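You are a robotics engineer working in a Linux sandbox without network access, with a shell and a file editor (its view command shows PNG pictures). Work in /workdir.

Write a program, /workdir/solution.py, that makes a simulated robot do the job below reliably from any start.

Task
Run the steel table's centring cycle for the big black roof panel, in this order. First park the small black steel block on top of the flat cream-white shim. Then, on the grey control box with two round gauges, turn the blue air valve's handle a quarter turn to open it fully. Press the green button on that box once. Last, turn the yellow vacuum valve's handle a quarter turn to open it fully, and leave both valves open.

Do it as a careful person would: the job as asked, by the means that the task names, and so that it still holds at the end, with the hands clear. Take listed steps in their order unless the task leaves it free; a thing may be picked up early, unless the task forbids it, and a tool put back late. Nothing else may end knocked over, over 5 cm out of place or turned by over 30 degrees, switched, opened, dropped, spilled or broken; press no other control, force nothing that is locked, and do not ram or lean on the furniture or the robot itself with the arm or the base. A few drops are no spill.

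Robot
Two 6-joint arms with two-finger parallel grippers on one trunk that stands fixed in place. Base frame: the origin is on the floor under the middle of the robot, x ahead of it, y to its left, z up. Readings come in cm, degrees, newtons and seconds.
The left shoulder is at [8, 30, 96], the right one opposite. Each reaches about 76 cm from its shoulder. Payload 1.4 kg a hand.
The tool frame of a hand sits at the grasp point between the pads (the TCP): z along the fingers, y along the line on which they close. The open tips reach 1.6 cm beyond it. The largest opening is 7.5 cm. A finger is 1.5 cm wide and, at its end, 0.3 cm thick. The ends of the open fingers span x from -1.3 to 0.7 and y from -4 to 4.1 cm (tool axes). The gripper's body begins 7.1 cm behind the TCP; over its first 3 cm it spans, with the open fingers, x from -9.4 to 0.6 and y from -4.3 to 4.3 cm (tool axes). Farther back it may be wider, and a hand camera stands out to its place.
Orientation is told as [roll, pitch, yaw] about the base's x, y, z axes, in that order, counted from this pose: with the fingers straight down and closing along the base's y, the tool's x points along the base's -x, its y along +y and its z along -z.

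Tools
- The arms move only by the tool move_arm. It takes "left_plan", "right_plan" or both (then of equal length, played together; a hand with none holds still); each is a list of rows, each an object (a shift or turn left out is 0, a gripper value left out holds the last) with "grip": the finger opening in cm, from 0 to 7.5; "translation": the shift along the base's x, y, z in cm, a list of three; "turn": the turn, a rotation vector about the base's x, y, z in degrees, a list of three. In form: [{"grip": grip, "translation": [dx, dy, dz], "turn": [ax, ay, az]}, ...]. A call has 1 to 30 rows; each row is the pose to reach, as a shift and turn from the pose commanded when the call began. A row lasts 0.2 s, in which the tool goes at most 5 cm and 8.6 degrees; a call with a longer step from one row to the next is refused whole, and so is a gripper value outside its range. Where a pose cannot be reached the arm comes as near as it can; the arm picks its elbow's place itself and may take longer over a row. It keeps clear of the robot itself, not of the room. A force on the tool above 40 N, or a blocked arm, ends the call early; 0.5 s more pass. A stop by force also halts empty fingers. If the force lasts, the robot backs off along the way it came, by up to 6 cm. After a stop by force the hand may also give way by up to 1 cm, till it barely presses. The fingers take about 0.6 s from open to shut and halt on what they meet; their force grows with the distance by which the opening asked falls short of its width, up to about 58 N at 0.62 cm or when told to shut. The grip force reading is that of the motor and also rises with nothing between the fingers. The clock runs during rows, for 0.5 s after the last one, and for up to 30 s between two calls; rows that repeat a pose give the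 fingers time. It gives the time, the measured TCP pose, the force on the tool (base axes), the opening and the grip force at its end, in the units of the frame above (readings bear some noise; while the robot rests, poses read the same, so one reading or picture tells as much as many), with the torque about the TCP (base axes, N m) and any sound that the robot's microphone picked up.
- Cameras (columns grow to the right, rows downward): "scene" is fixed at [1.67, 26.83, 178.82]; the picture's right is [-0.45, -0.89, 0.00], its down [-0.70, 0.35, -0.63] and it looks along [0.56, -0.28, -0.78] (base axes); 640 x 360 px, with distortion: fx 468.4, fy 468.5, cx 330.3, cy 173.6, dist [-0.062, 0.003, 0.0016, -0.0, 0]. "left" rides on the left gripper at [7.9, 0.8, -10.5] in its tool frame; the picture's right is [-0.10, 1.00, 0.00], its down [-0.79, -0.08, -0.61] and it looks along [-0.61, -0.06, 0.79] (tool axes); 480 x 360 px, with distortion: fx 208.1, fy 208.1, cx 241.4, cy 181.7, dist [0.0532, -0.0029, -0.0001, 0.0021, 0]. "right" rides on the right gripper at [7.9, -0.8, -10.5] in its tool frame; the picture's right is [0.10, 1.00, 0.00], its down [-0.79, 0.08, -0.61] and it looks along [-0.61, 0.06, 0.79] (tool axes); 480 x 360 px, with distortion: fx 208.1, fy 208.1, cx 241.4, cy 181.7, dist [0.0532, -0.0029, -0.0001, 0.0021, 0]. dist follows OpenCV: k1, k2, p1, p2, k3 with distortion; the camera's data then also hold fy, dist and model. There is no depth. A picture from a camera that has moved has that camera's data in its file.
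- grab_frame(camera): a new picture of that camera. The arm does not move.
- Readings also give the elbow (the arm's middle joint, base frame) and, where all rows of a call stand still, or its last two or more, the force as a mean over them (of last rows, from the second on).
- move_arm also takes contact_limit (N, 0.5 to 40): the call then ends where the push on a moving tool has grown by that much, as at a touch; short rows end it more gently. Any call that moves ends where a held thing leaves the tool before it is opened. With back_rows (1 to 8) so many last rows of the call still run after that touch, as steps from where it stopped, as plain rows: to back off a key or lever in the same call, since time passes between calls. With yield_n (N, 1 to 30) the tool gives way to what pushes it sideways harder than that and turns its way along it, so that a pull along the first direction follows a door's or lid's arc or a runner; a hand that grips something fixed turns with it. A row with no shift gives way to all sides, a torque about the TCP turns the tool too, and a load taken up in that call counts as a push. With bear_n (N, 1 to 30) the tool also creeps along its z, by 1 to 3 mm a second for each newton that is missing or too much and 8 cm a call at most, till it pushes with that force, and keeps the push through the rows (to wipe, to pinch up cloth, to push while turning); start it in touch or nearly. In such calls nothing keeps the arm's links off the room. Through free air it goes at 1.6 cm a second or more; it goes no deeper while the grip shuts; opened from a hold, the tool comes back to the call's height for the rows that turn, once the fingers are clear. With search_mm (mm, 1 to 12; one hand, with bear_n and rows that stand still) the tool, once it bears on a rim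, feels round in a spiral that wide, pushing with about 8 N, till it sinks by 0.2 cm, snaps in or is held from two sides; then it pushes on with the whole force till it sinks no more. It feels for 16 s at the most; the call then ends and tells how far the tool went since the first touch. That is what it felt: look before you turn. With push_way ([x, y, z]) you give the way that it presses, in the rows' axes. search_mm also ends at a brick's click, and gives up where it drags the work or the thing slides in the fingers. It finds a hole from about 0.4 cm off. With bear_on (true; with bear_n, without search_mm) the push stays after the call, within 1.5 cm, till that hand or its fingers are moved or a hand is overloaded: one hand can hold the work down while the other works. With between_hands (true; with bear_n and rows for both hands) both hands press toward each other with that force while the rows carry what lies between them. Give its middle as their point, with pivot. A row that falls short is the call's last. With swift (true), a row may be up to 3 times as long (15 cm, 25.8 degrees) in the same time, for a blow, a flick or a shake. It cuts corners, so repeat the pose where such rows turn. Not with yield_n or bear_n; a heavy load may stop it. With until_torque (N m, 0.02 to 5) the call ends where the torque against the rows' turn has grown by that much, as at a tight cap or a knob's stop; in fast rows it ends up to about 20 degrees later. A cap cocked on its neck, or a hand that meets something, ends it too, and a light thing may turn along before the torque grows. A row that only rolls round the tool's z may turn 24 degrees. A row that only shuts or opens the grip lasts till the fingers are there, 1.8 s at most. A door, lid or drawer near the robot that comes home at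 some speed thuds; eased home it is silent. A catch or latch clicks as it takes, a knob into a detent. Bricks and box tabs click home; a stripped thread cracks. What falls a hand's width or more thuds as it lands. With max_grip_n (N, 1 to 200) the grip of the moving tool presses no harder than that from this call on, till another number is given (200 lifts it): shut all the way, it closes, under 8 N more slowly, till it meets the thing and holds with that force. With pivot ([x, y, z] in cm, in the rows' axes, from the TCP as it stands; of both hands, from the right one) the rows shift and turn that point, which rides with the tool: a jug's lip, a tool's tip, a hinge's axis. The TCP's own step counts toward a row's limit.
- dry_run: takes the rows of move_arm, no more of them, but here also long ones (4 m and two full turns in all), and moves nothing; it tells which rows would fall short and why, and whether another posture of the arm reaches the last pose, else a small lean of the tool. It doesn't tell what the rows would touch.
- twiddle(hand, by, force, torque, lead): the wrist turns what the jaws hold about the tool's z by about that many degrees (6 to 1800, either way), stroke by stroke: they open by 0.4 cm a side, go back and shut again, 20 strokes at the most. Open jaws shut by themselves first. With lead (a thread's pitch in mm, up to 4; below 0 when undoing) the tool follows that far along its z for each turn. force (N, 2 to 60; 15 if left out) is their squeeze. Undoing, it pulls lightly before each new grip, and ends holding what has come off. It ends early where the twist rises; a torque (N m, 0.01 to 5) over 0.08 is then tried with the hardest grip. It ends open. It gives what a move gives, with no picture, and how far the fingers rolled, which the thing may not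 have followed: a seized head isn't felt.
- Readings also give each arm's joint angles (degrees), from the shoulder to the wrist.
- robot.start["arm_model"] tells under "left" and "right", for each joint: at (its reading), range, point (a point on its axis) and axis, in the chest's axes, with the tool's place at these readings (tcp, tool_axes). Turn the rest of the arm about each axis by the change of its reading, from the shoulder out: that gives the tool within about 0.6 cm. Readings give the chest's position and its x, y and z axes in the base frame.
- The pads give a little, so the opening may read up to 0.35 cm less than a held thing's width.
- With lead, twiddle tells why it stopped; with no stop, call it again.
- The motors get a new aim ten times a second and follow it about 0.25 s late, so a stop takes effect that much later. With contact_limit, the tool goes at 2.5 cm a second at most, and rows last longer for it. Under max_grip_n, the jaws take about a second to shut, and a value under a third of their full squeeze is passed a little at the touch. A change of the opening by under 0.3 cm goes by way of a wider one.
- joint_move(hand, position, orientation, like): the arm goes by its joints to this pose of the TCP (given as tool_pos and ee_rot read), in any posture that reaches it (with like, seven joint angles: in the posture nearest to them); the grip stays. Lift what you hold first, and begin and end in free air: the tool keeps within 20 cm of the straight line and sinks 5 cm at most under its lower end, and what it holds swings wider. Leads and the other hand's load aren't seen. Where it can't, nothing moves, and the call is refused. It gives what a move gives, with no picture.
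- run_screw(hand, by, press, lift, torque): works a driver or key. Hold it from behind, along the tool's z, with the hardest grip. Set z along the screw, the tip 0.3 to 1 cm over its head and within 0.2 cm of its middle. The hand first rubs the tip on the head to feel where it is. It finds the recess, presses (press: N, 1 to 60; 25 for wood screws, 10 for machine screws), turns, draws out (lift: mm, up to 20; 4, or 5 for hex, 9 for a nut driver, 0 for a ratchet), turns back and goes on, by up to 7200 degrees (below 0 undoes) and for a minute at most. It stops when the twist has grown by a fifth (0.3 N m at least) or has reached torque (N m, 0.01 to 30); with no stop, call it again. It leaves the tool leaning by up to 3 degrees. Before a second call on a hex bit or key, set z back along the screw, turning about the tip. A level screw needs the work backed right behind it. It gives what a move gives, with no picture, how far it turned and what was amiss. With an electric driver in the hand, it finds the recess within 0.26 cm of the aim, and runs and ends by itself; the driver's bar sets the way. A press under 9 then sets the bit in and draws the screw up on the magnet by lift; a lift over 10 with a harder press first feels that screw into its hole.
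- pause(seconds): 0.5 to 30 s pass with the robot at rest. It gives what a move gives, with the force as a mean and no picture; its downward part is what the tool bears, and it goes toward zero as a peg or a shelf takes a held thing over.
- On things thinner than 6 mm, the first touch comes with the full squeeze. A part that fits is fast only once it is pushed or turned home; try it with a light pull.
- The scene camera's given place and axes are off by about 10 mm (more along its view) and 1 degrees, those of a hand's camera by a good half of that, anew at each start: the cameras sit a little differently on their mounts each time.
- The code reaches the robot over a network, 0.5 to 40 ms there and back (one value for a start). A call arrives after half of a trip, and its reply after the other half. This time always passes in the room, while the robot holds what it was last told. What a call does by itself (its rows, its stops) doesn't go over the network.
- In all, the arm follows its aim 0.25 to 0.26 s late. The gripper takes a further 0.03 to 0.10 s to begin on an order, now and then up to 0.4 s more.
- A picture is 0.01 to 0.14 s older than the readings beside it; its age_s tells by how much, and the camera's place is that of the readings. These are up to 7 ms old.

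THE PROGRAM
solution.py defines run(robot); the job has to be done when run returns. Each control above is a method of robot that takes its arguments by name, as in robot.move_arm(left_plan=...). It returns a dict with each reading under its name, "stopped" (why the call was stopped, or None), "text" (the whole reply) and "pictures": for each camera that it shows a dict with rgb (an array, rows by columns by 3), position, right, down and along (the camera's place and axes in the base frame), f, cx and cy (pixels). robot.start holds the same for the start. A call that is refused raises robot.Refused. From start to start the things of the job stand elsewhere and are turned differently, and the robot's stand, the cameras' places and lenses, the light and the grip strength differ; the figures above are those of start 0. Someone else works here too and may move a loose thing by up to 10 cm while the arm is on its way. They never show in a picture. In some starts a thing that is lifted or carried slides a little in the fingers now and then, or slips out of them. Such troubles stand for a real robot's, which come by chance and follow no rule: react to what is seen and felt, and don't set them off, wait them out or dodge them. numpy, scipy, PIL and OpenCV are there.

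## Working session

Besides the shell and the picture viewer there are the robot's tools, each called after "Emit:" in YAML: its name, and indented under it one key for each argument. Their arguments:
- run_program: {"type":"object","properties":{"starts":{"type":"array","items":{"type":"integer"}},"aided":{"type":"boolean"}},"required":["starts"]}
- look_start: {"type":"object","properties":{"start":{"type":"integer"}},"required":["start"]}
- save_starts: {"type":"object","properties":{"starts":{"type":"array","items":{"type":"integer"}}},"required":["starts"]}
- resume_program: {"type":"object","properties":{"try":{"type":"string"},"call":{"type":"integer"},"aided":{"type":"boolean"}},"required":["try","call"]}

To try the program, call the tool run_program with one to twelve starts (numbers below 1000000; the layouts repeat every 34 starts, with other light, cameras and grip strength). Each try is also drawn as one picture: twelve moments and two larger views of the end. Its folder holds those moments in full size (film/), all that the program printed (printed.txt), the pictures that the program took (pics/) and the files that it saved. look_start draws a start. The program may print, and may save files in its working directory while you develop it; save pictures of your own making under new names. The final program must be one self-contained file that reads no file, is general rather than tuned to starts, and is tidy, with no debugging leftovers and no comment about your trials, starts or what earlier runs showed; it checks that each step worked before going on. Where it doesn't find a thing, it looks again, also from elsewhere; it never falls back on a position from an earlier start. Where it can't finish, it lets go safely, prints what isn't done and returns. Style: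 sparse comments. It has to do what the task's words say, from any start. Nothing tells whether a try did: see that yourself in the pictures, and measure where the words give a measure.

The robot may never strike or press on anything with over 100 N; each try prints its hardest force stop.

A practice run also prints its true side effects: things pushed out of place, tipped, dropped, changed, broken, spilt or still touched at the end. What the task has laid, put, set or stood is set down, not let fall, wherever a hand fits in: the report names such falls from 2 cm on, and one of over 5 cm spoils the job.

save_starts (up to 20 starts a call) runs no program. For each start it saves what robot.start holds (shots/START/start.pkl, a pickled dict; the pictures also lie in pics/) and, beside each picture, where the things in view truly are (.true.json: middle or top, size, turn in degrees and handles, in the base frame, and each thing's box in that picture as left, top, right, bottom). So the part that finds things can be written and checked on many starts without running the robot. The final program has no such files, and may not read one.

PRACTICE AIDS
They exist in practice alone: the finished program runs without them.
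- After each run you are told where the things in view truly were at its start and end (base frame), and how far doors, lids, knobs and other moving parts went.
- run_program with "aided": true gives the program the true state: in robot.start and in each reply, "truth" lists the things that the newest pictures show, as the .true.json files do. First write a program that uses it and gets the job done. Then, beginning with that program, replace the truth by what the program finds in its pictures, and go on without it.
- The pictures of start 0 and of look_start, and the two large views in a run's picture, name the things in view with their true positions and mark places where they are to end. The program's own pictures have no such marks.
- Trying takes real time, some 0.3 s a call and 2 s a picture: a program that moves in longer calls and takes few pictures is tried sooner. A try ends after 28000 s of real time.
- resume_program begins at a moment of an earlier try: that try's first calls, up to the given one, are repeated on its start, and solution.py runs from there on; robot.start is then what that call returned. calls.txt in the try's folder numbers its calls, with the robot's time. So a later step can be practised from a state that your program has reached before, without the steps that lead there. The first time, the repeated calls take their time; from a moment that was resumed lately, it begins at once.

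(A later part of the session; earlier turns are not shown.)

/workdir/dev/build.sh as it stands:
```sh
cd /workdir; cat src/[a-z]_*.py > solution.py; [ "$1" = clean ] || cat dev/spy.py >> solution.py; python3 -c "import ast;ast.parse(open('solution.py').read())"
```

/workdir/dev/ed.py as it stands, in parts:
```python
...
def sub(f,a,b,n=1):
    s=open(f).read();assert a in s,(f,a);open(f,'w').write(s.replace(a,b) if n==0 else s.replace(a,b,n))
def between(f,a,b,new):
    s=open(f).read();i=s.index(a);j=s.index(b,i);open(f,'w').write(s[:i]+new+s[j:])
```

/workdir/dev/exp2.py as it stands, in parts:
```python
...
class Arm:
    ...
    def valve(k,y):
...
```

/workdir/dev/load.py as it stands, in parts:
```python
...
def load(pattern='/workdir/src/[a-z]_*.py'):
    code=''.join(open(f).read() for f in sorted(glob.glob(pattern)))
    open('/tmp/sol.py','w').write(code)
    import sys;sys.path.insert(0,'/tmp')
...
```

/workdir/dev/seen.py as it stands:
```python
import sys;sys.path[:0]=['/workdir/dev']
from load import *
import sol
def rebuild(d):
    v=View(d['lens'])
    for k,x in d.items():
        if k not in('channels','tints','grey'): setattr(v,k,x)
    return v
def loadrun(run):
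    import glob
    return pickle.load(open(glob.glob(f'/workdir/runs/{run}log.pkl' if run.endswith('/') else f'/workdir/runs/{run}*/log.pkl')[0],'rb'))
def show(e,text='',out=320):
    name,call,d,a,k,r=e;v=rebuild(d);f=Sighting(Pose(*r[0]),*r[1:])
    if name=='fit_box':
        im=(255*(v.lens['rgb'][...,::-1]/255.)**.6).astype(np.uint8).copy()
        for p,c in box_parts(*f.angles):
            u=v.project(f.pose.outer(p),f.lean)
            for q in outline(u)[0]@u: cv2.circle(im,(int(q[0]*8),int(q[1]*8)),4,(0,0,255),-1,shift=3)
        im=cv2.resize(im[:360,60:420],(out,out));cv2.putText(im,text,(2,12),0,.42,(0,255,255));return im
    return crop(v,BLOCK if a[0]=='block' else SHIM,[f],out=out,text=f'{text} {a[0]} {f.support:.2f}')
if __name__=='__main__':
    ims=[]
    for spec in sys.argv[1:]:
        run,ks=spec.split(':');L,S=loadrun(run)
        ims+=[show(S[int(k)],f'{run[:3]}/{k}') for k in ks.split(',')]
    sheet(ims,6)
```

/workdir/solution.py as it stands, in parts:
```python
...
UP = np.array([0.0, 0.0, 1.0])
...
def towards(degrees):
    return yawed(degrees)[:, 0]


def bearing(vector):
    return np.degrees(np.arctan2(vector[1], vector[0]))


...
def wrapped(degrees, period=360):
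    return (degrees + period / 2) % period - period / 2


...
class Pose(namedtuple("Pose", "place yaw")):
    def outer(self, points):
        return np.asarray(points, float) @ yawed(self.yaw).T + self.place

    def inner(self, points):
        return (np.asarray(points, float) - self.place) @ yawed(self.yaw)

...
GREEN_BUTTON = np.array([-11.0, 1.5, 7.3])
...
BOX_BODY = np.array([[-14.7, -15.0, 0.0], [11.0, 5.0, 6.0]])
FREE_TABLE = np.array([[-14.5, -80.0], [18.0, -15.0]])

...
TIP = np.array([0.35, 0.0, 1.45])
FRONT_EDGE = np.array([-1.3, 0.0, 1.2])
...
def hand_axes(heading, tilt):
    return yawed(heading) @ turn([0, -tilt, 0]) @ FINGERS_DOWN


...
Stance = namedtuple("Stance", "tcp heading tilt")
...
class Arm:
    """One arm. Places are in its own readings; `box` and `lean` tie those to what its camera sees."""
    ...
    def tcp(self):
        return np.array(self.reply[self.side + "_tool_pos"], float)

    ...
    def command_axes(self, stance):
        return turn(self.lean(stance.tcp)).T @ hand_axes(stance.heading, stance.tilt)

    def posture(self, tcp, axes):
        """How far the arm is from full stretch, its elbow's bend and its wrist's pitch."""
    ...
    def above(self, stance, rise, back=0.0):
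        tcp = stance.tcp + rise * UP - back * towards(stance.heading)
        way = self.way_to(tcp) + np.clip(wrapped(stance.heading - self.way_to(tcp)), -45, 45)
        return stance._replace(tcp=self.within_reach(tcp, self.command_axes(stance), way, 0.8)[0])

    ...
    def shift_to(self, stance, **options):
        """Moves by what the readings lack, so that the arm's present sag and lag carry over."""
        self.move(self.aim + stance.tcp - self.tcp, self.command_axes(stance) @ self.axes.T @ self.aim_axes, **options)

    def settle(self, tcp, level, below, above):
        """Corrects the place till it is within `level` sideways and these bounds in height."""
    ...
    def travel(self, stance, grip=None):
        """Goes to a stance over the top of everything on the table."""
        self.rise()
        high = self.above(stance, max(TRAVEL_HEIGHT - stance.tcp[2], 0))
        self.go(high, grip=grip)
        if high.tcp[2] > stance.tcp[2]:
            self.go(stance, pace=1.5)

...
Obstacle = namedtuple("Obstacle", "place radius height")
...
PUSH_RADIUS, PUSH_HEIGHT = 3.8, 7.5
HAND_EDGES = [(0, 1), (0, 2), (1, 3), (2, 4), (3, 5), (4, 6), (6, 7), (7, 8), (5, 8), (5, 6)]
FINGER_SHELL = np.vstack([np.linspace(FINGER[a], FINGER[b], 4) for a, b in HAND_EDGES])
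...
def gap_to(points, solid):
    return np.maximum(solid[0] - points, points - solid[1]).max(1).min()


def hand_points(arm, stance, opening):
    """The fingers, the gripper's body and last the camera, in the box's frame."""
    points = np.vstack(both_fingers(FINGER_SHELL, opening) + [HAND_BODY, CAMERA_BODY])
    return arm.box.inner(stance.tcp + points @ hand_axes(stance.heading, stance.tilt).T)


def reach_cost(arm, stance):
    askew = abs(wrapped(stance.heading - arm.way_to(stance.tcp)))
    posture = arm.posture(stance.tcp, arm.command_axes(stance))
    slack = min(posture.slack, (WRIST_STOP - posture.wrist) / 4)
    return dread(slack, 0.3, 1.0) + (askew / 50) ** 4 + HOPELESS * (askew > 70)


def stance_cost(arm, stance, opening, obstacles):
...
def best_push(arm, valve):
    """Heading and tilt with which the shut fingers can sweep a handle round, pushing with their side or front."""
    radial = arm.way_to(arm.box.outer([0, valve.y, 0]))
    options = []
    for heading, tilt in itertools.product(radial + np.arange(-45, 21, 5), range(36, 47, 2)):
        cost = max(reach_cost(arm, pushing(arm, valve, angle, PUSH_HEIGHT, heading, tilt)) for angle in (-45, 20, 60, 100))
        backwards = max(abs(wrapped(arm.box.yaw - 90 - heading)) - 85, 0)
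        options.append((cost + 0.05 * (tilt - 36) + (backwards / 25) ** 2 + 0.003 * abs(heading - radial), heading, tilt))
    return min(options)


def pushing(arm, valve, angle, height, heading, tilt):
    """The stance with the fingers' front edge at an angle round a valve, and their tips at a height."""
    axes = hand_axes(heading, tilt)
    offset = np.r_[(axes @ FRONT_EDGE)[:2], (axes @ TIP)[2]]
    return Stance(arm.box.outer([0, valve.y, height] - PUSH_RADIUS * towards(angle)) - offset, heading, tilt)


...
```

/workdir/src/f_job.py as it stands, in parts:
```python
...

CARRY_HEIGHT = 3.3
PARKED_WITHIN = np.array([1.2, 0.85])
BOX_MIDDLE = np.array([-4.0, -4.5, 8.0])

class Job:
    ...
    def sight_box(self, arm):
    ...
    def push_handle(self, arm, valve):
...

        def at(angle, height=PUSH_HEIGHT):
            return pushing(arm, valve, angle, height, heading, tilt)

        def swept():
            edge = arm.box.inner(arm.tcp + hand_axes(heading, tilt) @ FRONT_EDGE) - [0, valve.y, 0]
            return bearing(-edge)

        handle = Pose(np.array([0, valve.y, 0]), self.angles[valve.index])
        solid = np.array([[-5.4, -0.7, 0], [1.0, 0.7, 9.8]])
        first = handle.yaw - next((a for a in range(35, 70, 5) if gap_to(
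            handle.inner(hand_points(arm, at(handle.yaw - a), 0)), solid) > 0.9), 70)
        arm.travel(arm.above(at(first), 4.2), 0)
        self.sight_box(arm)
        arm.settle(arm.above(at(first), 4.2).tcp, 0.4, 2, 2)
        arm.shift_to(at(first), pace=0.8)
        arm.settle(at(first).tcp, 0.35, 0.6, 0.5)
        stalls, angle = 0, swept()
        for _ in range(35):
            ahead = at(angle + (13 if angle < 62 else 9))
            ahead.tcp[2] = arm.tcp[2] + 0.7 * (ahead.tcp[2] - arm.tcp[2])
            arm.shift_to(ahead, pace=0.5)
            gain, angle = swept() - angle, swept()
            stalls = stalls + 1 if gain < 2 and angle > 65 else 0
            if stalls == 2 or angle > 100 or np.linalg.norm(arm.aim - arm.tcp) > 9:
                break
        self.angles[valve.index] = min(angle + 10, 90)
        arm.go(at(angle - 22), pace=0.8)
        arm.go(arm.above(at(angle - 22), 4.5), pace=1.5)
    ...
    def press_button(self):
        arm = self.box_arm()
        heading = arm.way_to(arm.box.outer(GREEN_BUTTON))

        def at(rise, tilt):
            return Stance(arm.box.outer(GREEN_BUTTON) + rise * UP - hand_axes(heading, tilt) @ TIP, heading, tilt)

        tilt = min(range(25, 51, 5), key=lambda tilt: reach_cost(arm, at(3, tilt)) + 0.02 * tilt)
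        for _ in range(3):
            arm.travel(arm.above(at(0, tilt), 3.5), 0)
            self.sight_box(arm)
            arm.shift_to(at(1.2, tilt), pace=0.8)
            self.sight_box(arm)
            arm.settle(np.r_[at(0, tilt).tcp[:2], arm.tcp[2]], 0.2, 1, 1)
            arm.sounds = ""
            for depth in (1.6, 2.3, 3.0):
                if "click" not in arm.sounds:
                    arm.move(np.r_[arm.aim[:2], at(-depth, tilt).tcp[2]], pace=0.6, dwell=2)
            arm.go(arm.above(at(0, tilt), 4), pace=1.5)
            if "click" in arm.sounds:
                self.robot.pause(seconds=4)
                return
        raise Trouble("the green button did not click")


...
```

View /workdir/v/a.png

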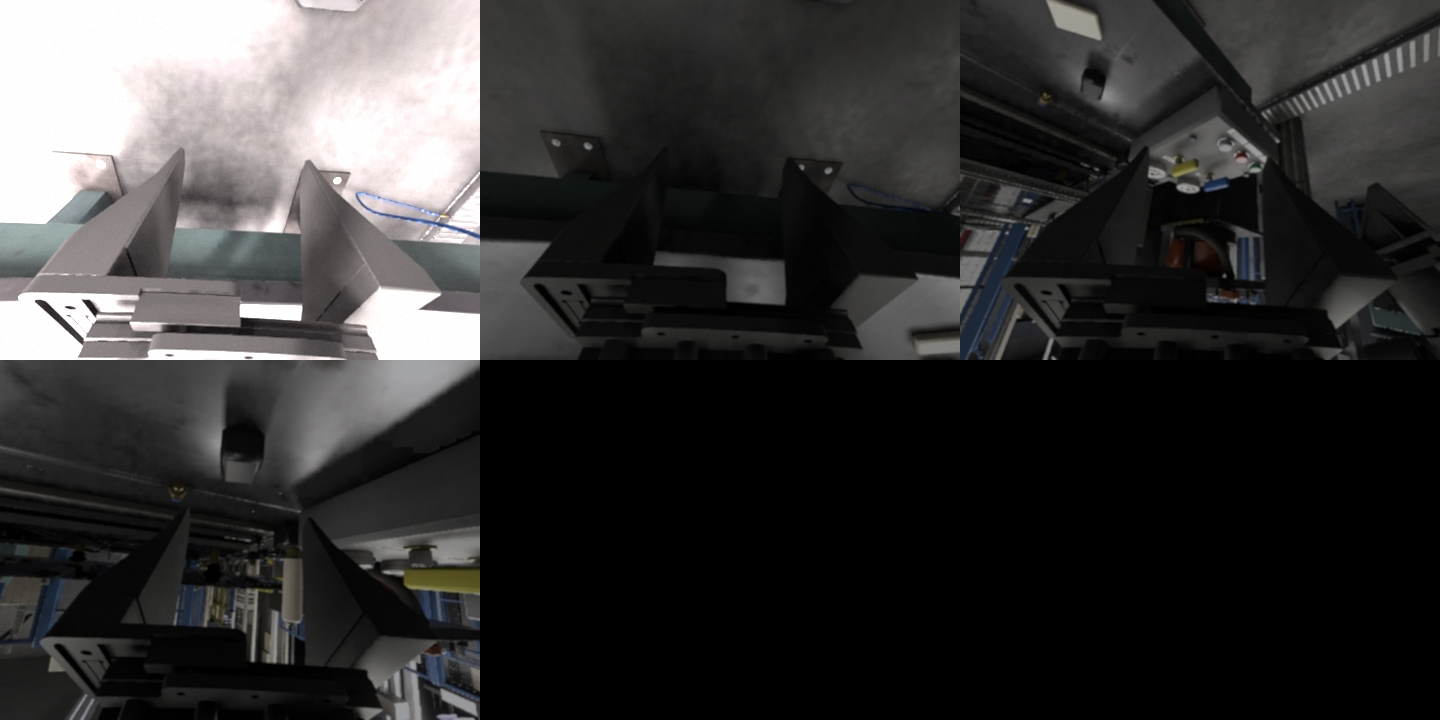

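```bash
cd /workdir && for s in 232 235; do echo == $s; sed -n '/> push_handle right air/,/< press_button/p' runs/020_start$s/trace.txt | cut -c1-150; done; cat dev/clear.py
```

```text
== 232
> push_handle right air valve
   #33 r t110 pos[ 60.02 -16.95 105.42] lag[ 0.48  0.33 -0.42] rot[ 0.2 -0.5 -0.2] sl0.8 o0.0 F[-3.0, -1.5, 0.2] 
   #34 r t112 pos[ 62.09 -16.57 102.57] lag[ 0.43  0.12 -0.53] rot[ 0.1 -0.2  0. ] sl0.8 o0.0 F[-4.6, -1.8, -0.6] 
     see 34 box [ 67.46 -19.44  89.08] -45.3 lean [ 4.27 -3.07 -4.27] [-1.12 -0.15] [0.85 0.83 0.96 0.88 0.69 0.32 0.9  0.21 0.  ]
   #36 r t115 pos[ 65.33 -16.37  96.73] lag[ 0.57 -0.13  0.58] rot[-0.  -1.8 -0.2] sl0.2 o0.0 F[1.0, 0.3, 1.3] 
   #37 r t116 pos[ 66.79 -15.99  99.52] lag[-1.26 -0.67 -1.43] rot[-1.5  4.1 -0.2] sl0.2 o0.0 F[3.5, 2.0, 1.1] 
   #38 r t117 pos[ 66.84 -15.99  99.53] lag[-1.   -0.83 -1.86] rot[-1.5  4.1 -0.3] sl0.2 o0.0 F[4.5, 2.4, 3.1] 
   #39 r t118 pos[ 66.91 -16.02  99.52] lag[-0.87 -0.97 -2.27] rot[-1.7  4.3 -0.5] sl0.2 o0.0 F[1.6, 1.2, 3.8] 
   #40 r t119 pos[ 67.04 -15.97  99.51] lag[-0.73 -1.15 -2.68] rot[-1.7  4.6 -0.6] sl0.2 o0.0 F[-2.1, 1.2, 1.8] 
   #41 r t120 pos[ 67.15 -16.    99.45] lag[-0.64 -1.26 -3.04] rot[-1.9  4.6 -0.9] sl0.2 o0.0 F[-2.0, 1.3, 3.1] 
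   #42 r t122 pos[ 67.13 -15.99  99.53] lag[-2.5  -1.33 -4.25] rot[-3.5  9.8 -1.1] sl0.2 o0.0 F[2.3, 0.8, 3.7] 
   #43 r t123 pos[ 66.07 -16.46  99.11] lag[-3.53 -0.98 -5.01] rot[-3.7 12.4 -0.5] sl0.2 o0.0 F[-2.9, -1.4, 4.0] 
   #44 r t124 pos[ 66.06 -16.16  98.71] lag[-4.44 -0.68 -5.5 ] rot[-3.5 14.5  0.2] sl0.2 o0.0 F[6.6, 0.4, 5.7] 
   #45 r t125 pos[ 63.48 -16.16  96.98] lag[-2.69 -0.34 -4.38] rot[-1.8  9.6  0.1] sl0.2 o0.0 F[-0.3, -0.8, 7.9] 
   #46 r t132 pos[ 62.56 -16.73  96.49] lag[-2.27 -0.57 -3.29] rot[-1.2  7.2  0.3] sl2.8 o0.0 F[5.8, 1.2, 6.9] 
   #47 r t134 pos[ 62.43 -16.88  96.45] lag[-2.31 -1.42 -2.31] rot[-2.1  6.9 -0.6] sl3.8 o0.0 F[5.4, 3.6, 3.3] 
   #48 r t135 pos[ 61.86 -17.35  96.47] lag[-1.86 -1.96 -1.35] rot[-2.8  5.4 -1.6] sl3.8 o0.0 F[1.7, 4.0, -0.1] 
   #49 r t136 pos[ 61.32 -18.17  96.58] lag[-1.11 -2.26 -0.5 ] rot[-2.9  2.8 -2.1] sl3.9 o0.0 F[0.0, 3.3, -2.9] 
   #50 r t137 pos[ 60.95 -19.9   96.63] lag[-0.14 -1.62  0.33] rot[-1.9  0.4 -1.9] sl4.2 o0.0 F[-3.0, 3.4, -1.9] 
   #51 r t138 pos[ 61.01 -20.21  96.76] lag[ 0.92 -2.1   1.05] rot[-1.8 -2.3 -2.7] sl4.0 o0.0 F[-5.7, 1.9, -2.4] 
   #52 r t140 pos[ 61.32 -21.13  96.93] lag[ 1.74 -1.89  1.63] rot[-1.5 -4.8 -2.8] sl3.9 o0.0 F[-3.5, 2.4, -2.1] 
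   #53 r t141 pos[ 62.04 -22.1   97.36] lag[ 2.06 -1.19  1.84] rot[-0.8 -5.8 -2.1] sl3.8 o0.0 F[-1.7, 2.6, 0.0] 
   #54 r t142 pos[ 62.07 -22.11  97.4 ] lag[ 2.93 -1.28  2.14] rot[-0.6 -7.6 -2. ] sl3.3 o0.0 F[-5.5, 3.0, 0.7] 
   #55 r t143 pos[ 62.14 -22.11  97.38] lag[ 3.74 -1.39  2.46] rot[-0.4 -9.6 -2.1] sl3.2 o0.0 F[-21.6, 0.1, -4.9] 
   #56 r t145 pos[ 61.97 -20.56  97.08] lag[0.03 0.1  0.76] rot[-0.1 -1.  -0.3] sl4.0 o0.0 F[2.7, 0.2, -0.2] 
   #57 r t147 pos[ 61.85 -20.57 102.21] lag[0.15 0.11 0.13] rot[-0.2 -0.2 -0.3] sl1.7 o0.0 F[-5.4, -1.1, -2.5] 
< push_handle True
   #58 r t148 pos[ 61.05 -20.7  103.75] lag[-0.08  0.06  1.25] rot[ 0.  -1.4 -0.4] sl1.1 o0.0 F[-6.6, -2.1, -6.3] 
   #59 r t149 pos[ 52.74 -21.56 104.32] lag[-0.14  0.16  0.76] rot[ 0.4 -0.9  0.6] sl4.1 o0.0 F[3.0, -0.2, -1.3] 
     see 35 box [ 67.26 -19.28  89.75] -45.2 lean [ 2.93 -2.29 -5.08] [90.3  -0.86] [0.9  0.9  0.87 0.8  0.73 0.66 0.91 0.95 0.92]
> press_button
   #61 r t153 pos[ 59.53 -11.17 105.52] lag[ 0.22  0.46 -0.52] rot[-0.1 -0.1  0.7] sl2.1 o0.0 F[4.1, 0.4, 2.1] 
   #62 r t154 pos[ 59.81 -10.94 101.27] lag[-0.06  0.23  0.48] rot[ 0.2 -0.9  0.6] sl3.9 o0.0 F[6.1, 0.6, 2.0] 
     see 36 box [ 67.24 -19.29  88.86] -45.3 lean [ 4.64 -1.74 -4.62] [87.84  0.  ] [0.66 0.   0.92 0.9  0.18 0.   0.95 0.64 0.  ]
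   #64 r t158 pos[ 59.66 -10.56  98.41] lag[0.01 0.07 0.63] rot[ 0.1 -1.1 -0.1] sl5.5 o0.0 F[7.4, 2.2, 3.0] 
     see 37 box [ 67.24 -19.4   88.87] -45.3 lean [ 4.39 -2.24 -4.38] [92.05  0.  ] [0.65 0.   0.92 0.91 0.25 0.   0.84 0.82 0.07]
   #66 r t160 pos[ 59.72 -10.68  98.31] lag[ 0.02 -0.08  0.73] rot[ 0.1 -0.9  0. ] sl5.5 o0.0 F[6.3, 2.2, 1.3] 
   #67 r t162 pos[ 60.31 -10.44  97.1 ] lag[-0.57 -0.32 -1.33] rot[-1.   2.2  0. ] sl7.0 o0.0 F[3.4, 0.7, 4.0] click
   #68 r t164 pos[ 59.6  -10.85 101.55] lag[ 0.13  0.02 -0.18] rot[-0.   0.7 -0.2] sl3.8 o0.0 F[-6.2, -2.4, -2.1] 
< press_button None
== 235
> push_handle right air valve
   #32 r t107 pos[ 62.11 -15.24 105.38] lag[ 0.05  0.1  -0.38] rot[-0.4  0.6 -0.4] sl0.8 o0.01 F[-5.2, -2.4, -1.6] 
   #33 r t108 pos[ 63.19 -15.21 103.53] lag[ 0.16 -0.03 -0.25] rot[-0.3  0.1 -0.1] sl0.8 o0.01 F[-12.8, -4.0, -6.1] 
     see 32 box [ 66.9  -19.22  90.55] -45.7 lean [-2.77  2.22  0.37] [-0.58  0.04] [0.85 0.83 0.91 0.48 0.64 0.32 0.7  0.   0.  ]
   #35 r t112 pos[ 63.72 -15.33 103.87] lag[ 0.08 -0.12 -0.59] rot[-0.5  0.7  0.1] sl0.5 o0.01 F[-7.1, -1.3, -3.5] 
   #36 r t113 pos[ 66.93 -15.46  99.65] lag[ 0.   -0.34 -0.93] rot[-0.6  1.1  0.2] sl0.2 o0.01 F[-5.1, -0.8, -0.6] 
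   #37 r t116 pos[ 67.11 -15.32  99.46] lag[-1.09 -0.4  -0.98] rot[-1.   3.3  0. ] sl0.9 o0.01 F[0.7, 0.7, 0.0] 
   #38 r t118 pos[ 66.38 -15.34  99.66] lag[-1.37 -0.46 -1.29] rot[-1.3  4.2 -0.3] sl0.9 o0.01 F[8.3, 3.5, 3.4] 
   #39 r t119 pos[ 65.99 -15.26  99.7 ] lag[-1.87 -0.5  -1.58] rot[-1.7  5.4 -0.3] sl1.3 o0.01 F[8.6, 2.0, 2.5] 
   #40 r t120 pos[ 64.89 -15.29  99.59] lag[-1.65 -0.48 -1.74] rot[-1.5  5.2 -0.1] sl1.6 o0.01 F[9.6, 3.0, 4.2] 
   #41 r t122 pos[ 64.22 -15.46  99.55] lag[-1.82 -0.46 -1.9 ] rot[-1.5  5.4  0. ] sl2.6 o0.01 F[8.4, 2.7, 3.3] 
   #42 r t124 pos[ 62.74 -15.87  98.18] lag[-1.16 -0.29 -0.7 ] rot[-0.8  2.8  0.1] sl3.4 o0.01 F[7.9, 2.3, 3.1] 
   #43 r t126 pos[ 61.59 -16.33  98.18] lag[-0.52 -0.58  0.09] rot[-0.6  0.9 -0.3] sl4.8 o0.01 F[6.9, 2.4, 2.5] 
   #44 r t128 pos[ 61.19 -16.7   98.38] lag[-0.02 -1.36  0.68] rot[-1.3 -0.4 -1.6] sl5.4 o0.01 F[-1.9, 1.8, -1.9] 
   #45 r t129 pos[ 61.18 -17.    98.47] lag[ 0.32 -2.26  1.24] rot[-1.9 -1.7 -3.1] sl5.5 o0.01 F[0.5, 4.5, -1.4] 
   #46 r t130 pos[ 61.41 -18.54  99.07] lag[ 0.37 -1.83  1.22] rot[-1.7 -2.2 -2.8] sl5.6 o0.01 F[1.0, 3.9, -0.4] 
   #47 r t131 pos[ 61.4  -18.62  99.11] lag[ 0.32 -2.61  1.35] rot[-2.1 -2.  -3.5] sl6.1 o0.01 F[6.4, 5.8, -0.1] 
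   #48 r t132 pos[ 61.43 -19.41  99.11] lag[ 0.25 -2.68  1.49] rot[-2.6 -1.9 -3.9] sl6.0 o0.01 F[6.0, 6.3, 1.4] 
   #49 r t133 pos[ 61.52 -20.15  99.1 ] lag[ 0.25 -2.79  1.63] rot[-2.7 -2.  -4. ] sl6.0 o0.01 F[-0.6, 4.0, -3.5] 
   #50 r t134 pos[ 61.57 -20.68  99.19] lag[ 0.39 -2.82  1.69] rot[-2.8 -2.2 -3.9] sl5.9 o0.01 F[-1.0, 4.0, -3.5] 
   #51 r t135 pos[ 61.66 -21.62  99.46] lag[ 0.69 -2.36  1.5 ] rot[-2.5 -2.6 -3.3] sl5.7 o0.01 F[-7.7, 2.1, -5.5] 
   #52 r t136 pos[ 61.62 -21.74  99.58] lag[ 1.53 -2.39  1.27] rot[-2.1 -3.6 -3.2] sl5.3 o0.01 F[-7.3, 3.0, -1.0] 
   #53 r t137 pos[ 61.67 -21.77  99.55] lag[ 2.36 -2.44  1.11] rot[-1.6 -5.2 -3.6] sl5.1 o0.01 F[-12.4, 2.3, -1.0] 
   #54 r t138 pos[ 61.56 -20.25  98.97] lag[-0.08  0.14  0.34] rot[ 0.  -0.6 -0.3] sl6.0 o0.01 F[7.6, 1.4, 2.9] 
   #55 r t140 pos[ 61.44 -20.21 104.07] lag[ 0.04  0.1  -0.26] rot[-0.2  0.5 -0.3] sl3.6 o0.01 F[-11.8, -3.8, -6.2] 
< push_handle True
   #56 r t141 pos[ 61.42 -20.15 105.43] lag[ 0.06  0.04 -0.43] rot[-0.3  0.6 -0.4] sl2.9 o0.01 F[-7.6, -1.3, -4.2] 
   #57 r t142 pos[ 52.48 -21.03 106.4 ] lag[-0.44 -0.16  0.15] rot[0.  0.  0.2] sl6.3 o0.01 F[5.1, 2.1, 2.3] 
     see 33 box [ 66.77 -19.26  90.38] -45.7 lean [-2.52  1.81  0.56] [90.68 -0.61] [0.9  0.9  0.79 0.88 0.75 0.68 0.95 0.97 0.96]
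> press_button
   #59 r t146 pos[ 59.45 -10.7  105.45] lag[-0.02  0.09 -0.45] rot[-0.1  0.3  0.2] sl2.3 o0.01 F[-9.5, -3.9, -4.0] 
   #60 r t147 pos[ 59.52 -10.73 101.91] lag[-0.09  0.12  0.54] rot[ 0.3 -0.9  0.2] sl3.8 o0.01 F[9.8, 3.7, 4.7] 
     see 34 box [ 66.58 -18.95  90.65] -45.7 lean [-2.92  1.68  0.08] [91.96  0.  ] [0.69 0.   0.91 0.88 0.39 0.   0.95 0.86 0.  ]
   #62 r t151 pos[ 59.22 -10.38 100.23] lag[-0.07  0.21  0.74] rot[ 0.4 -1.1  0.5] sl5.2 o0.01 F[7.5, 2.1, 2.2] 
     see 35 box [ 66.56 -18.87  90.67] -45.7 lean [-3.05  1.48 -0.05] [93.83  0.  ] [0.72 0.   0.9  0.94 0.06 0.   0.88 0.86 0.22]
   #64 r t155 pos[ 59.78 -10.14  99.07] lag[-0.63 -0.03 -1.43] rot[-0.7  2.1  0.4] sl6.9 o0.01 F[3.9, 0.9, 3.7] click
   #65 r t156 pos[ 59.19 -10.36 103.51] lag[ 0.03  0.15 -0.27] rot[-0.3  0.5  0. ] sl3.5 o0.01 F[-6.5, -1.9, -2.5] 
< press_button None
import sys;sys.path[:0]=['/workdir/dev']
from seen import *
import glob,os
for f in sorted(sum([glob.glob(f'runs/{p}*') for p in sys.argv[1:]],[])):
    run=os.path.basename(f);L,S=loadrun(run+'/')
    fits=[(e[1],e[5],list(L[e[1]][2]['pictures'])[0]) for e in S if e[0]=='fit_box' and 'tool' in e[2] and L[e[1]][2].get('x',1)]
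    clicks=[k for k,l in enumerate(L) if l[0]=='move_arm' and l[2].get('heard')]
    if not clicks: continue
    side=fits[-1][2];out={'red':9,'white':9,'green':9,'top':9,'camtop':9};zs=[];lead=0
    shut=[k for k,l in enumerate(L) if l[0]=='move_arm' and side+'_plan' in l[1] and l[2][side+'_opening']<1]
    for k in shut:
        r=L[k][2];p=[x for x in fits if x[0]<k and x[2]==side][-1][1];box=Pose(*p[0])
        ax=turn(p[1])@Rotation.from_euler('xyz',r[side+'_ee_rot'],degrees=True).as_matrix()@FINGERS_DOWN
        P=box.inner(np.array(r[side+'_tool_pos'])+np.vstack(both_fingers(FINGER_SHELL,0)+[HAND_BODY,CAMERA_BODY])@ax.T)
        for n,y in(('red',-3.5),('white',-8.5),('green',1.5)):
            if n=='green' and abs(k-clicks[0])<6: continue
            out[n]=min(out[n],np.maximum(np.hypot(P[:,0]+11,P[:,1]-y)-1.3,P[:,2]-7.3).min())
        out['top']=min(out['top'],gap_to(P[:-9],BOX_BODY));out['camtop']=min(out['camtop'],gap_to(P[-9:],BOX_BODY))
        tip=box.inner(np.array(r[side+'_tool_pos'])+ax@TIP)
        if min(span(tip),span(tip-[0,-9.5,0]))<5.5 and tip[2]<10 and np.linalg.norm(r[side+'_force'])>8: zs.append(tip[2])
        if k==clicks[0]: at=tip-GREEN_BUTTON
    print(run[4:],side[0],' '.join(f'{n}{v:.1f}' for n,v in out.items()),f'push z {min(zs):.1f}-{max(zs):.1f}','press',at.round(1),'last ang',fits[-1][1][2].round(0),'min sup',min(np.sort(x[1][3])[-3:].mean() for x in fits).round(2))
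```

```bash
cd /workdir && python3 dev/clear.py 013 014 015 016 | cut -c1-110 | awk '{print $1,$2,$4,$6,$11,$12,$13,$14,$15}' | column -c 200; for s in 214 234 209; do sed -n '/> press_button/,/< press_button/p' runs/020_start$s/trace.txt | grep -B1 click | cut -c1-150; done; for s in 62 65 96 99; do sed -n '/> press_button/,/< press_button/p' runs/016_start$s/trace.txt | grep -B1 click | cut -c1-150; done
```

```text
     see 35 box [65.75 28.67 90.66] -0.4 lean [-0.1   3.4   0.92] [92.51 -0.07] [0.29 0.79 0.9  0.94 0.   0.59 0.98 0.94 0.95]
   #73 l t161 pos[54.32 30.25 99.16] lag[-0.06  0.08 -1.37] rot[-0.4  0.7  0.2] sl8.0 o0.0 F[3.9, -1.0, 7.5] click
     see 57 box [65.65 23.54 90.12] -0.2 lean [ 0.51  1.06 -0.15] [87.94  0.24] [0.2  0.72 0.88 0.8  0.   0.5  0.95 0.94 0.91]
   #89 l t223 pos[54.32 25.16 98.61] lag[-0.05  0.08 -1.36] rot[ 0.1  1.1 -0. ] sl7.1 o0.0 F[3.0, 0.0, 5.9] click
     see 33 box [60.67 23.5  89.73] -0.3 lean [ 0.52 -0.82 -2.14] [90.    0.82] [0.   0.88 0.81 0.91 0.   0.5  0.97 0.97 0.97]
   #65 l t158 pos[49.39 25.18 98.29] lag[-0.01  0.05 -1.4 ] rot[0.1 1.3 0.1] sl8.5 o0.01 F[2.4, 0.2, 7.0] click
      TRUTH green centre button 0.39
   #64 r t143 pos[ 60.19 -10.52  97.05] lag[-0.7  -0.06 -1.97] rot[-1.3  2.7  0.4] sl7.7 o0.0 F[3.4, 1.1, 4.6] click
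      TRUTH green centre button 0.4
   #66 r t145 pos[ 59.83 -10.09  99.04] lag[-0.7  -0.07 -2.06] rot[-1.3  2.9  0.3] sl7.1 o0.0 F[3.1, 0.5, 5.3] click
      TRUTH green centre button 0.4
   #61 r t143 pos[ 60.42 -10.46  97.09] lag[-0.82 -0.19 -2.01] rot[-1.2  3.   0.2] sl7.1 o0.0 F[3.0, 0.3, 3.8] click
      TRUTH green centre button 0.4
   #62 r t137 pos[ 59.81 -10.08  99.06] lag[-0.67 -0.12 -2.  ] rot[-0.9  2.9  0.1] sl6.9 o0.0 F[4.6, 0.8, 4.8] clickbash: column: command not found
```

```bash
cd /workdir && cp -r src old/src5 && cp solution.py old/sol5.py && python3 - <<'E'
import sys;sys.path[:0]=['dev']
from ed import *
sub(E,'''        cost = max(reach_cost(arm, pushing(arm, valve, angle, PUSH_HEIGHT, heading, tilt)) for angle in (-45, 20, 60, 100))
''','''        cost = max(reach_cost(arm, pushing(arm, valve, heading, tilt, angle, run_up))
                   for angle, run_up in ((-10, 2.4), (20, 0), (60, 0), (100, 0)))
''')
s=open(E).read();i=s.index('def pushing(')
open(E,'w').write(s[:i]+'''def pushing(arm, valve, heading, tilt, angle, run_up=0.0):
    """The stance with the fingers' front edge at an angle round a valve, or a run-up short of that."""
    axes = hand_axes(heading, tilt)
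    offset = np.r_[(axes @ FRONT_EDGE)[:2], (axes @ TIP)[2]]
    edge = arm.box.outer([0, valve.y, PUSH_HEIGHT] - PUSH_RADIUS * towards(angle))
    # Going backwards, the slanted fingers would ride up on the handle.
    way = heading + max(wrapped(arm.box.yaw - 90 + angle - heading), -90)
    return Stance(edge - offset - run_up * towards(way), heading, tilt)
''')
sub(F,'''        def at(angle, height=PUSH_HEIGHT):
            return pushing(arm, valve, angle, height, heading, tilt)
''','''        def at(angle, run_up=0.0):
            return pushing(arm, valve, heading, tilt, angle, run_up)
''')
between(F,'''        solid = np.array([[-5.4''','''            ahead.tcp[2] = arm.tcp[2]''','''        first = handle.yaw - 10
        run_up = next((length for length in np.arange(1.6, 3.6, 0.2)
                       if gap_to(handle.inner(hand_points(arm, at(first, length), 0)), HANDLE_BODY) > 0.9), 3.6)
        arm.travel(arm.above(at(first, run_up), 4.2), 0)
        self.sight_box(arm)
        start = at(first, run_up)
        arm.settle(arm.above(start, 4.2).tcp, 0.4, 2, 2)
        arm.shift_to(start, pace=0.8)
        arm.settle(start.tcp, 0.35, 0.6, 0.5)
        stalls, angle = 0, swept()
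        for _ in range(35):
            ahead = at(max(angle + (13 if angle < 62 else 9), first))
''')
sub(A,'''FREE_TABLE =''','''HANDLE_BODY = np.array([[-5.4, -0.7, 0.0], [1.0, 0.7, 9.8]])
FREE_TABLE =''')
sub(F,'''            return Stance(arm.box.outer(GREEN_BUTTON) + rise * UP - hand_axes(heading, tilt) @ TIP, heading, tilt)
''','''            # A little short of the middle, as the tips creep outward under load.
            spot = arm.box.outer(GREEN_BUTTON) - 0.25 * towards(heading)
            return Stance(spot + rise * UP - hand_axes(heading, tilt) @ TIP, heading, tilt)
''')
sub(F,"self.robot.pause(seconds=4)","self.robot.pause(seconds=CENTRING_TIME)")
sub(F,"CARRY_HEIGHT = 3.3\n","CARRY_HEIGHT = 3.3\nCENTRING_TIME = 4\n")
E
cat dev/ed.py; sh dev/build.sh; sed -n '/def push_handle/,/return stalls/p' src/f_job.py; cat shots/28/pics/000_scene.true.json | head -c 700
```

```text
A,B,C,D,E,F,S=['/workdir/'+f for f in('src/a_vision.py','src/b_loose.py','src/c_camera.py','src/d_arm.py','src/e_plan.py','src/f_job.py','dev/spy.py')]
def sub(f,a,b,n=1):
    s=open(f).read();assert a in s,(f,a);open(f,'w').write(s.replace(a,b) if n==0 else s.replace(a,b,n))
def between(f,a,b,new):
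    s=open(f).read();i=s.index(a);j=s.index(b,i);open(f,'w').write(s[:i]+new+s[j:])
    def push_handle(self, arm, valve):
        """Sweeps the shut fingers round the valve till the handle meets its stop."""
        cost, heading, tilt = best_push(arm, valve)
        if cost >= HOPELESS:
            raise Trouble(f"the {valve.name} is out of reach")

        def at(angle, run_up=0.0):
            return pushing(arm, valve, heading, tilt, angle, run_up)

        def swept():
            edge = arm.box.inner(arm.tcp + hand_axes(heading, tilt) @ FRONT_EDGE) - [0, valve.y, 0]
            return bearing(-edge)

        handle = Pose(np.array([0, valve.y, 0]), self.angles[valve.index])
        first = handle.yaw - 10
        run_up = next((length for length in np.arange(1.6, 3.6, 0.2)
                       if gap_to(handle.inner(hand_points(arm, at(first, length), 0)), HANDLE_BODY) > 0.9), 3.6)
        arm.travel(arm.above(at(first, run_up), 4.2), 0)
        self.sight_box(arm)
        start = at(first, run_up)
        arm.settle(arm.above(start, 4.2).tcp, 0.4, 2, 2)
        arm.shift_to(start, pace=0.8)
        arm.settle(start.tcp, 0.35, 0.6, 0.5)
        stalls, angle = 0, swept()
        for _ in range(35):
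            ahead = at(max(angle + (13 if angle < 62 else 9), first))
            ahead.tcp[2] = arm.tcp[2] + 0.7 * (ahead.tcp[2] - arm.tcp[2])
            arm.shift_to(ahead, pace=0.5)
            gain, angle = swept() - angle, swept()
            stalls = stalls + 1 if gain < 2 and angle > 65 else 0
            if stalls == 2 or angle > 100 or np.linalg.norm(arm.aim - arm.tcp) > 9:
                break
        self.angles[valve.index] = min(angle + 10, 90)
        arm.go(at(angle - 22), pace=0.8)
        arm.go(arm.above(at(angle - 22), 4.5), pace=1.5)
        return stalls == 2
{"time_s": 0.0, "things": [{"name": "setting block", "centre": [35.2, -50.2, 91.2], "size": [4.0, 3.0, 2.5], "yaw": -176.0, "tilt": 0, "foot_top_z": [90.0, 92.5], "box": [206, 235, 225, 257]}, {"name": "nylon shim", "centre": [51.5, -38.5, 90.4], "size": [5.0, 3.0, 0.8], "yaw": -160.0, "tilt": 0, "foot_top_z": [90.0, 90.8], "box": [280, 277, 306, 302]}, {"name": "air valve", "centre": [65.2, -17.8, 98.7], "handles": [[64.0, -16.6, 98.9]], "moves": "turns", "axis": [0.0, 0.0, 1.0], "pivot": [66.5, -19.1, 96.3], "now": 0.0, "shut_open": [0.0, 90.0], "box": [411, 268, 428, 305]}, {"name": "green centre button", "centre": [59.8, -10.3, 96.9], "handles": [[59.8, -10.3, 97.3]], "moves": "slides", 
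```

```bash
cd /workdir && cat > dev/t_push.py <<'E'
import json,importlib.util,pickle,numpy as np,types
def load(p):
    s=importlib.util.spec_from_file_location('m'+str(abs(hash(p))),p);m=importlib.util.module_from_spec(s);s.loader.exec_module(m);return m
O,N=load('old/sol5.py'),load('solution.py')
poses={}
for n in range(34):
    T={t['name']:t for t in json.load(open(f'shots/{n}/pics/000_scene.true.json'))['things']}
    a,v=np.array(T['air valve']['pivot']),np.array(T['vacuum valve']['pivot'])
    poses.setdefault((a[0],a[1],round(N.bearing(a-v)-90)),[]).append(n)
st=pickle.load(open('shots/0/start.pkl','rb'))
for (x,y,yaw),ns in poses.items():
    print((x,y,yaw),ns)
    for lean in (-3,4):
        line=''
        for M in (O,N):
            arm=M.Arm(types.SimpleNamespace(start=st),'left' if y>0 else 'right');arm.box=M.Pose(np.array([x+.4,y,90.]),yaw);arm.lean_ahead=np.array([0,lean,0.])
            for v in M.VALVES:
                c,h,t=M.best_push(arm,v);line+=f' c{c:.1f} h{h-yaw:.0f} t{t}'
                if M is N:
                    r=next((l for l in np.arange(1.6,3.6,.2) if M.gap_to(M.hand_points(arm,M.pushing(arm,v,h,t,-10,l),0)-[0,v.y,0],M.HANDLE_BODY)>.9),9)
                    P=M.hand_points(arm,M.pushing(arm,v,h,t,-10,r),0)
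                    oth=M.gap_to(P,np.array([[-.7,-5.4,0],[.7,1,9.8]])) if v.index else 9
                    line+=f' r{r:.1f} o{oth:.1f}'
            line+=' |'
        print('   lean',lean,line)
E
python3 dev/t_push.py
```

```text
(np.float64(60.5), np.float64(23.5), 0) [0, 1, 2, 3, 4, 5, 6, 7, 9, 11, 12, 14, 15, 16, 18, 19, 20, 21, 24, 27, 29, 32, 33]
   lean -3  c0.4 h-7 t42 c0.6 h-16 t46 | c0.4 h-7 t42 r1.6 o9.0 c0.6 h-16 t46 r1.6 o2.7 |
   lean 4  c0.1 h-7 t36 c0.3 h-16 t40 | c0.1 h-7 t36 r1.6 o9.0 c0.3 h-16 t40 r1.6 o2.7 |
(np.float64(65.5), np.float64(28.5), 0) [8, 10, 13, 17, 23, 25]
   lean -3  c1.1 h-6 t46 c2.8 h-15 t46 | c1.1 h-6 t46 r1.6 o9.0 c2.8 h-15 t46 r1.6 o2.7 |
   lean 4  c0.5 h-6 t42 c0.6 h-10 t46 | c0.5 h-6 t42 r1.6 o9.0 c0.6 h-10 t46 r1.6 o2.7 |
(np.float64(60.5), np.float64(33.5), 0) [22]
   lean -3  c0.3 h-1 t40 c0.4 h-6 t42 | c0.3 h-1 t40 r1.6 o9.0 c0.4 h-6 t42 r1.6 o2.8 |
   lean 4  c0.1 h-6 t36 c0.1 h-6 t36 | c0.1 h-6 t36 r1.6 o9.0 c0.1 h-6 t36 r1.6 o2.8 |
(np.float64(55.5), np.float64(28.5), 0) [26]
   lean -3  c0.0 h-7 t36 c0.0 h-12 t36 | c0.0 h-7 t36 r1.6 o9.0 c0.0 h-12 t36 r1.6 o2.7 |
   lean 4  c0.0 h-7 t36 c0.0 h-12 t36 | c0.0 h-7 t36 r1.6 o9.0 c0.0 h-12 t36 r1.6 o2.7 |
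(np.float64(66.5), np.float64(-19.1), -45) [28, 31]
   lean -3  c49.0 h50 t46 c1.8 h14 t46 | c5.8 h45 t46 r2.8 o9.0 c1.8 h19 t42 r2.2 o3.7 |
   lean 4  c3.8 h35 t46 c1.3 h14 t38 | c3.3 h30 t46 r2.4 o9.0 c1.3 h14 t36 r2.0 o3.5 |
(np.float64(65.5), np.float64(23.5), 0) [30]
   lean -3  c1.5 h-11 t46 c48.2 h-15 t36 | c1.5 h-11 t46 r1.6 o9.0 c48.2 h-15 t36 r1.6 o2.7 |
   lean 4  c0.5 h-6 t44 c0.9 h-15 t46 | c0.5 h-6 t44 r1.6 o9.0 c0.9 h-15 t46 r1.6 o2.7 |
```

```bash
cd /workdir && python3 - <<'E'
import sys;sys.path[:0]=['dev']
from ed import *
sub(E,'''range(36, 47, 2)):
        cost = max(reach_cost(arm, pushing(arm, valve, heading, tilt, angle, run_up))
''','''range(36, 57, 2)):
        cost = max(stance_cost(arm, pushing(arm, valve, heading, tilt, angle, run_up), 0, BUTTONS)
''')
sub(E,'''        options.append((cost + 0.05 * (tilt - 36) + (backwards / 25) ** 2 + 0.003 * abs(heading - radial), heading, tilt))
''','''        cost += 0.05 * (tilt - 36) + 0.15 * max(tilt - 46, 0) + (backwards / 25) ** 2 + 0.003 * abs(heading - radial)
        options.append((cost, heading, tilt))
''')
sub(E,'''HAND_EDGES =''','''BUTTONS = [Obstacle(GREEN_BUTTON - [0, 5 * k, 0], 1.3, GREEN_BUTTON[2]) for k in range(3)]
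HAND_EDGES =''')
E
sh dev/build.sh; cat > dev/t_push.py <<'E'
import json,importlib.util,pickle,numpy as np,types
def load(p):
    s=importlib.util.spec_from_file_location('m'+str(abs(hash(p))),p);m=importlib.util.module_from_spec(s);s.loader.exec_module(m);return m
M=load('solution.py')
poses={}
for n in range(34):
    T={t['name']:t for t in json.load(open(f'shots/{n}/pics/000_scene.true.json'))['things']}
    a,v=np.array(T['air valve']['pivot']),np.array(T['vacuum valve']['pivot'])
    poses.setdefault((float(a[0]),float(a[1]),round(M.bearing(a-v)-90)),[]).append(n)
st=pickle.load(open('shots/0/start.pkl','rb'))
for (x,y,yaw),ns in poses.items():
    if x<60 or ns==[22]: continue
    print((x,y,yaw),ns[:3])
    for lean in (-7,-4,0,5):
        line=''
        arm=M.Arm(types.SimpleNamespace(start=st),'left' if y>0 else 'right');arm.box=M.Pose(np.array([x+.5,y,90.]),yaw);arm.lean_ahead=np.array([0,lean,0.])
        for v in M.VALVES:
            c,h,t=M.best_push(arm,v);line+=f' c{c:.1f} h{h-yaw:.0f} t{t}'
            r=next((l for l in np.arange(1.6,3.6,.2) if M.gap_to(M.hand_points(arm,M.pushing(arm,v,h,t,-10,l),0)-[0,v.y,0],M.HANDLE_BODY)>.9),9)
            S=[M.pushing(arm,v,h,t,-10,r)]+[M.pushing(arm,v,h,t,a) for a in range(-10,91,10)]
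            P=np.array([M.hand_points(arm,s,0) for s in S]);Q=P.reshape(-1,3)
            btn=min(np.maximum(np.linalg.norm((Q-o.place)[:,:2],axis=1)-1.3,Q[:,2]-7.3).min() for o in M.BUTTONS)
            sl=[arm.posture(s.tcp,arm.command_axes(s)).slack for s in S]
            line+=f' r{r:.1f} btn{btn:.1f} cam{M.gap_to(P[:,-9:].reshape(-1,3),M.BOX_BODY):.1f} sl{sl[0]:.1f}/{sl[-1]:.1f} |'
        print('   lean',lean,line)
E
time python3 dev/t_push.py
```

```text
(60.5, 23.5, 0) [0, 1, 2]
   lean -7  c0.9 h-7 t46 r1.6 btn2.3 cam2.9 sl8.1/4.4 | c1.6 h-16 t46 r1.6 btn2.2 cam2.9 sl6.7/2.3 |
   lean -4  c0.8 h-7 t42 r1.6 btn2.4 cam3.9 sl7.7/4.0 | c1.1 h-16 t46 r1.6 btn2.2 cam2.9 sl7.9/3.5 |
   lean 0  c0.5 h-7 t38 r1.6 btn2.6 cam4.9 sl7.6/3.9 | c0.8 h-16 t42 r1.6 btn2.4 cam3.9 sl7.9/3.5 |
   lean 5  c0.3 h-7 t36 r1.6 btn2.7 cam5.5 sl8.9/5.2 | c0.5 h-16 t38 r1.6 btn2.6 cam4.9 sl8.3/3.9 |
(65.5, 28.5, 0) [8, 10, 13]
   lean -7  c2.4 h-6 t50 r1.6 btn2.3 cam1.8 sl5.6/2.4 | c3.2 h-10 t52 r1.6 btn1.8 cam1.3 sl5.9/1.9 |
   lean -4  c1.7 h-6 t48 r1.6 btn2.3 cam2.3 sl6.0/2.9 | c2.4 h-10 t50 r1.6 btn2.1 cam1.8 sl6.4/2.3 |
   lean 0  c1.0 h-6 t46 r1.6 btn2.3 cam2.9 sl6.9/3.7 | c1.6 h-10 t48 r1.6 btn2.2 cam2.3 sl7.2/3.1 |
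   lean 5  c0.8 h-1 t42 r1.6 btn2.4 cam3.9 sl7.5/4.1 | c0.9 h-10 t46 r1.6 btn2.2 cam2.9 sl8.5/4.4 |
(66.5, -19.1, -45) [28, 31]
   lean -7  c6.5 h40 t54 r2.4 btn1.6 cam0.8 sl2.1/4.9 | c2.4 h19 t46 r2.2 btn2.2 cam2.9 sl3.1/6.3 |
   lean -4  c5.7 h35 t52 r2.4 btn1.5 cam1.3 sl1.7/4.9 | c2.2 h19 t44 r2.2 btn2.2 cam3.4 sl3.7/6.8 |
   lean 0  c4.7 h30 t50 r2.4 btn1.6 cam1.8 sl1.7/5.2 | c2.0 h14 t42 r2.0 btn2.4 cam3.9 sl3.8/7.0 |
   lean 5  c3.6 h30 t46 r2.4 btn1.8 cam2.9 sl2.2/5.7 | c1.6 h14 t36 r2.0 btn2.5 cam5.5 sl3.9/6.9 |
(65.5, 23.5, 0) [30]
   lean -7  c2.7 h-6 t52 r1.6 btn2.2 cam1.3 sl6.5/2.7 | c4.7 h-15 t54 r1.6 btn1.4 cam0.8 sl6.0/1.5 |
   lean -4  c2.0 h-6 t48 r1.6 btn2.3 cam2.3 sl6.0/2.3 | c3.2 h-15 t52 r1.6 btn1.8 cam1.3 sl6.4/1.9 |
   lean 0  c1.2 h-6 t46 r1.6 btn2.3 cam2.9 sl6.9/3.1 | c2.1 h-15 t50 r1.6 btn2.1 cam1.8 sl7.2/2.7 |
   lean 5  c0.8 h-6 t44 r1.6 btn2.3 cam3.4 sl8.1/4.4 | c1.2 h-15 t46 r1.6 btn2.2 cam2.9 sl7.6/3.1 |
real	0m15.974s
user	0m15.673s
sys	0m0.229s
```

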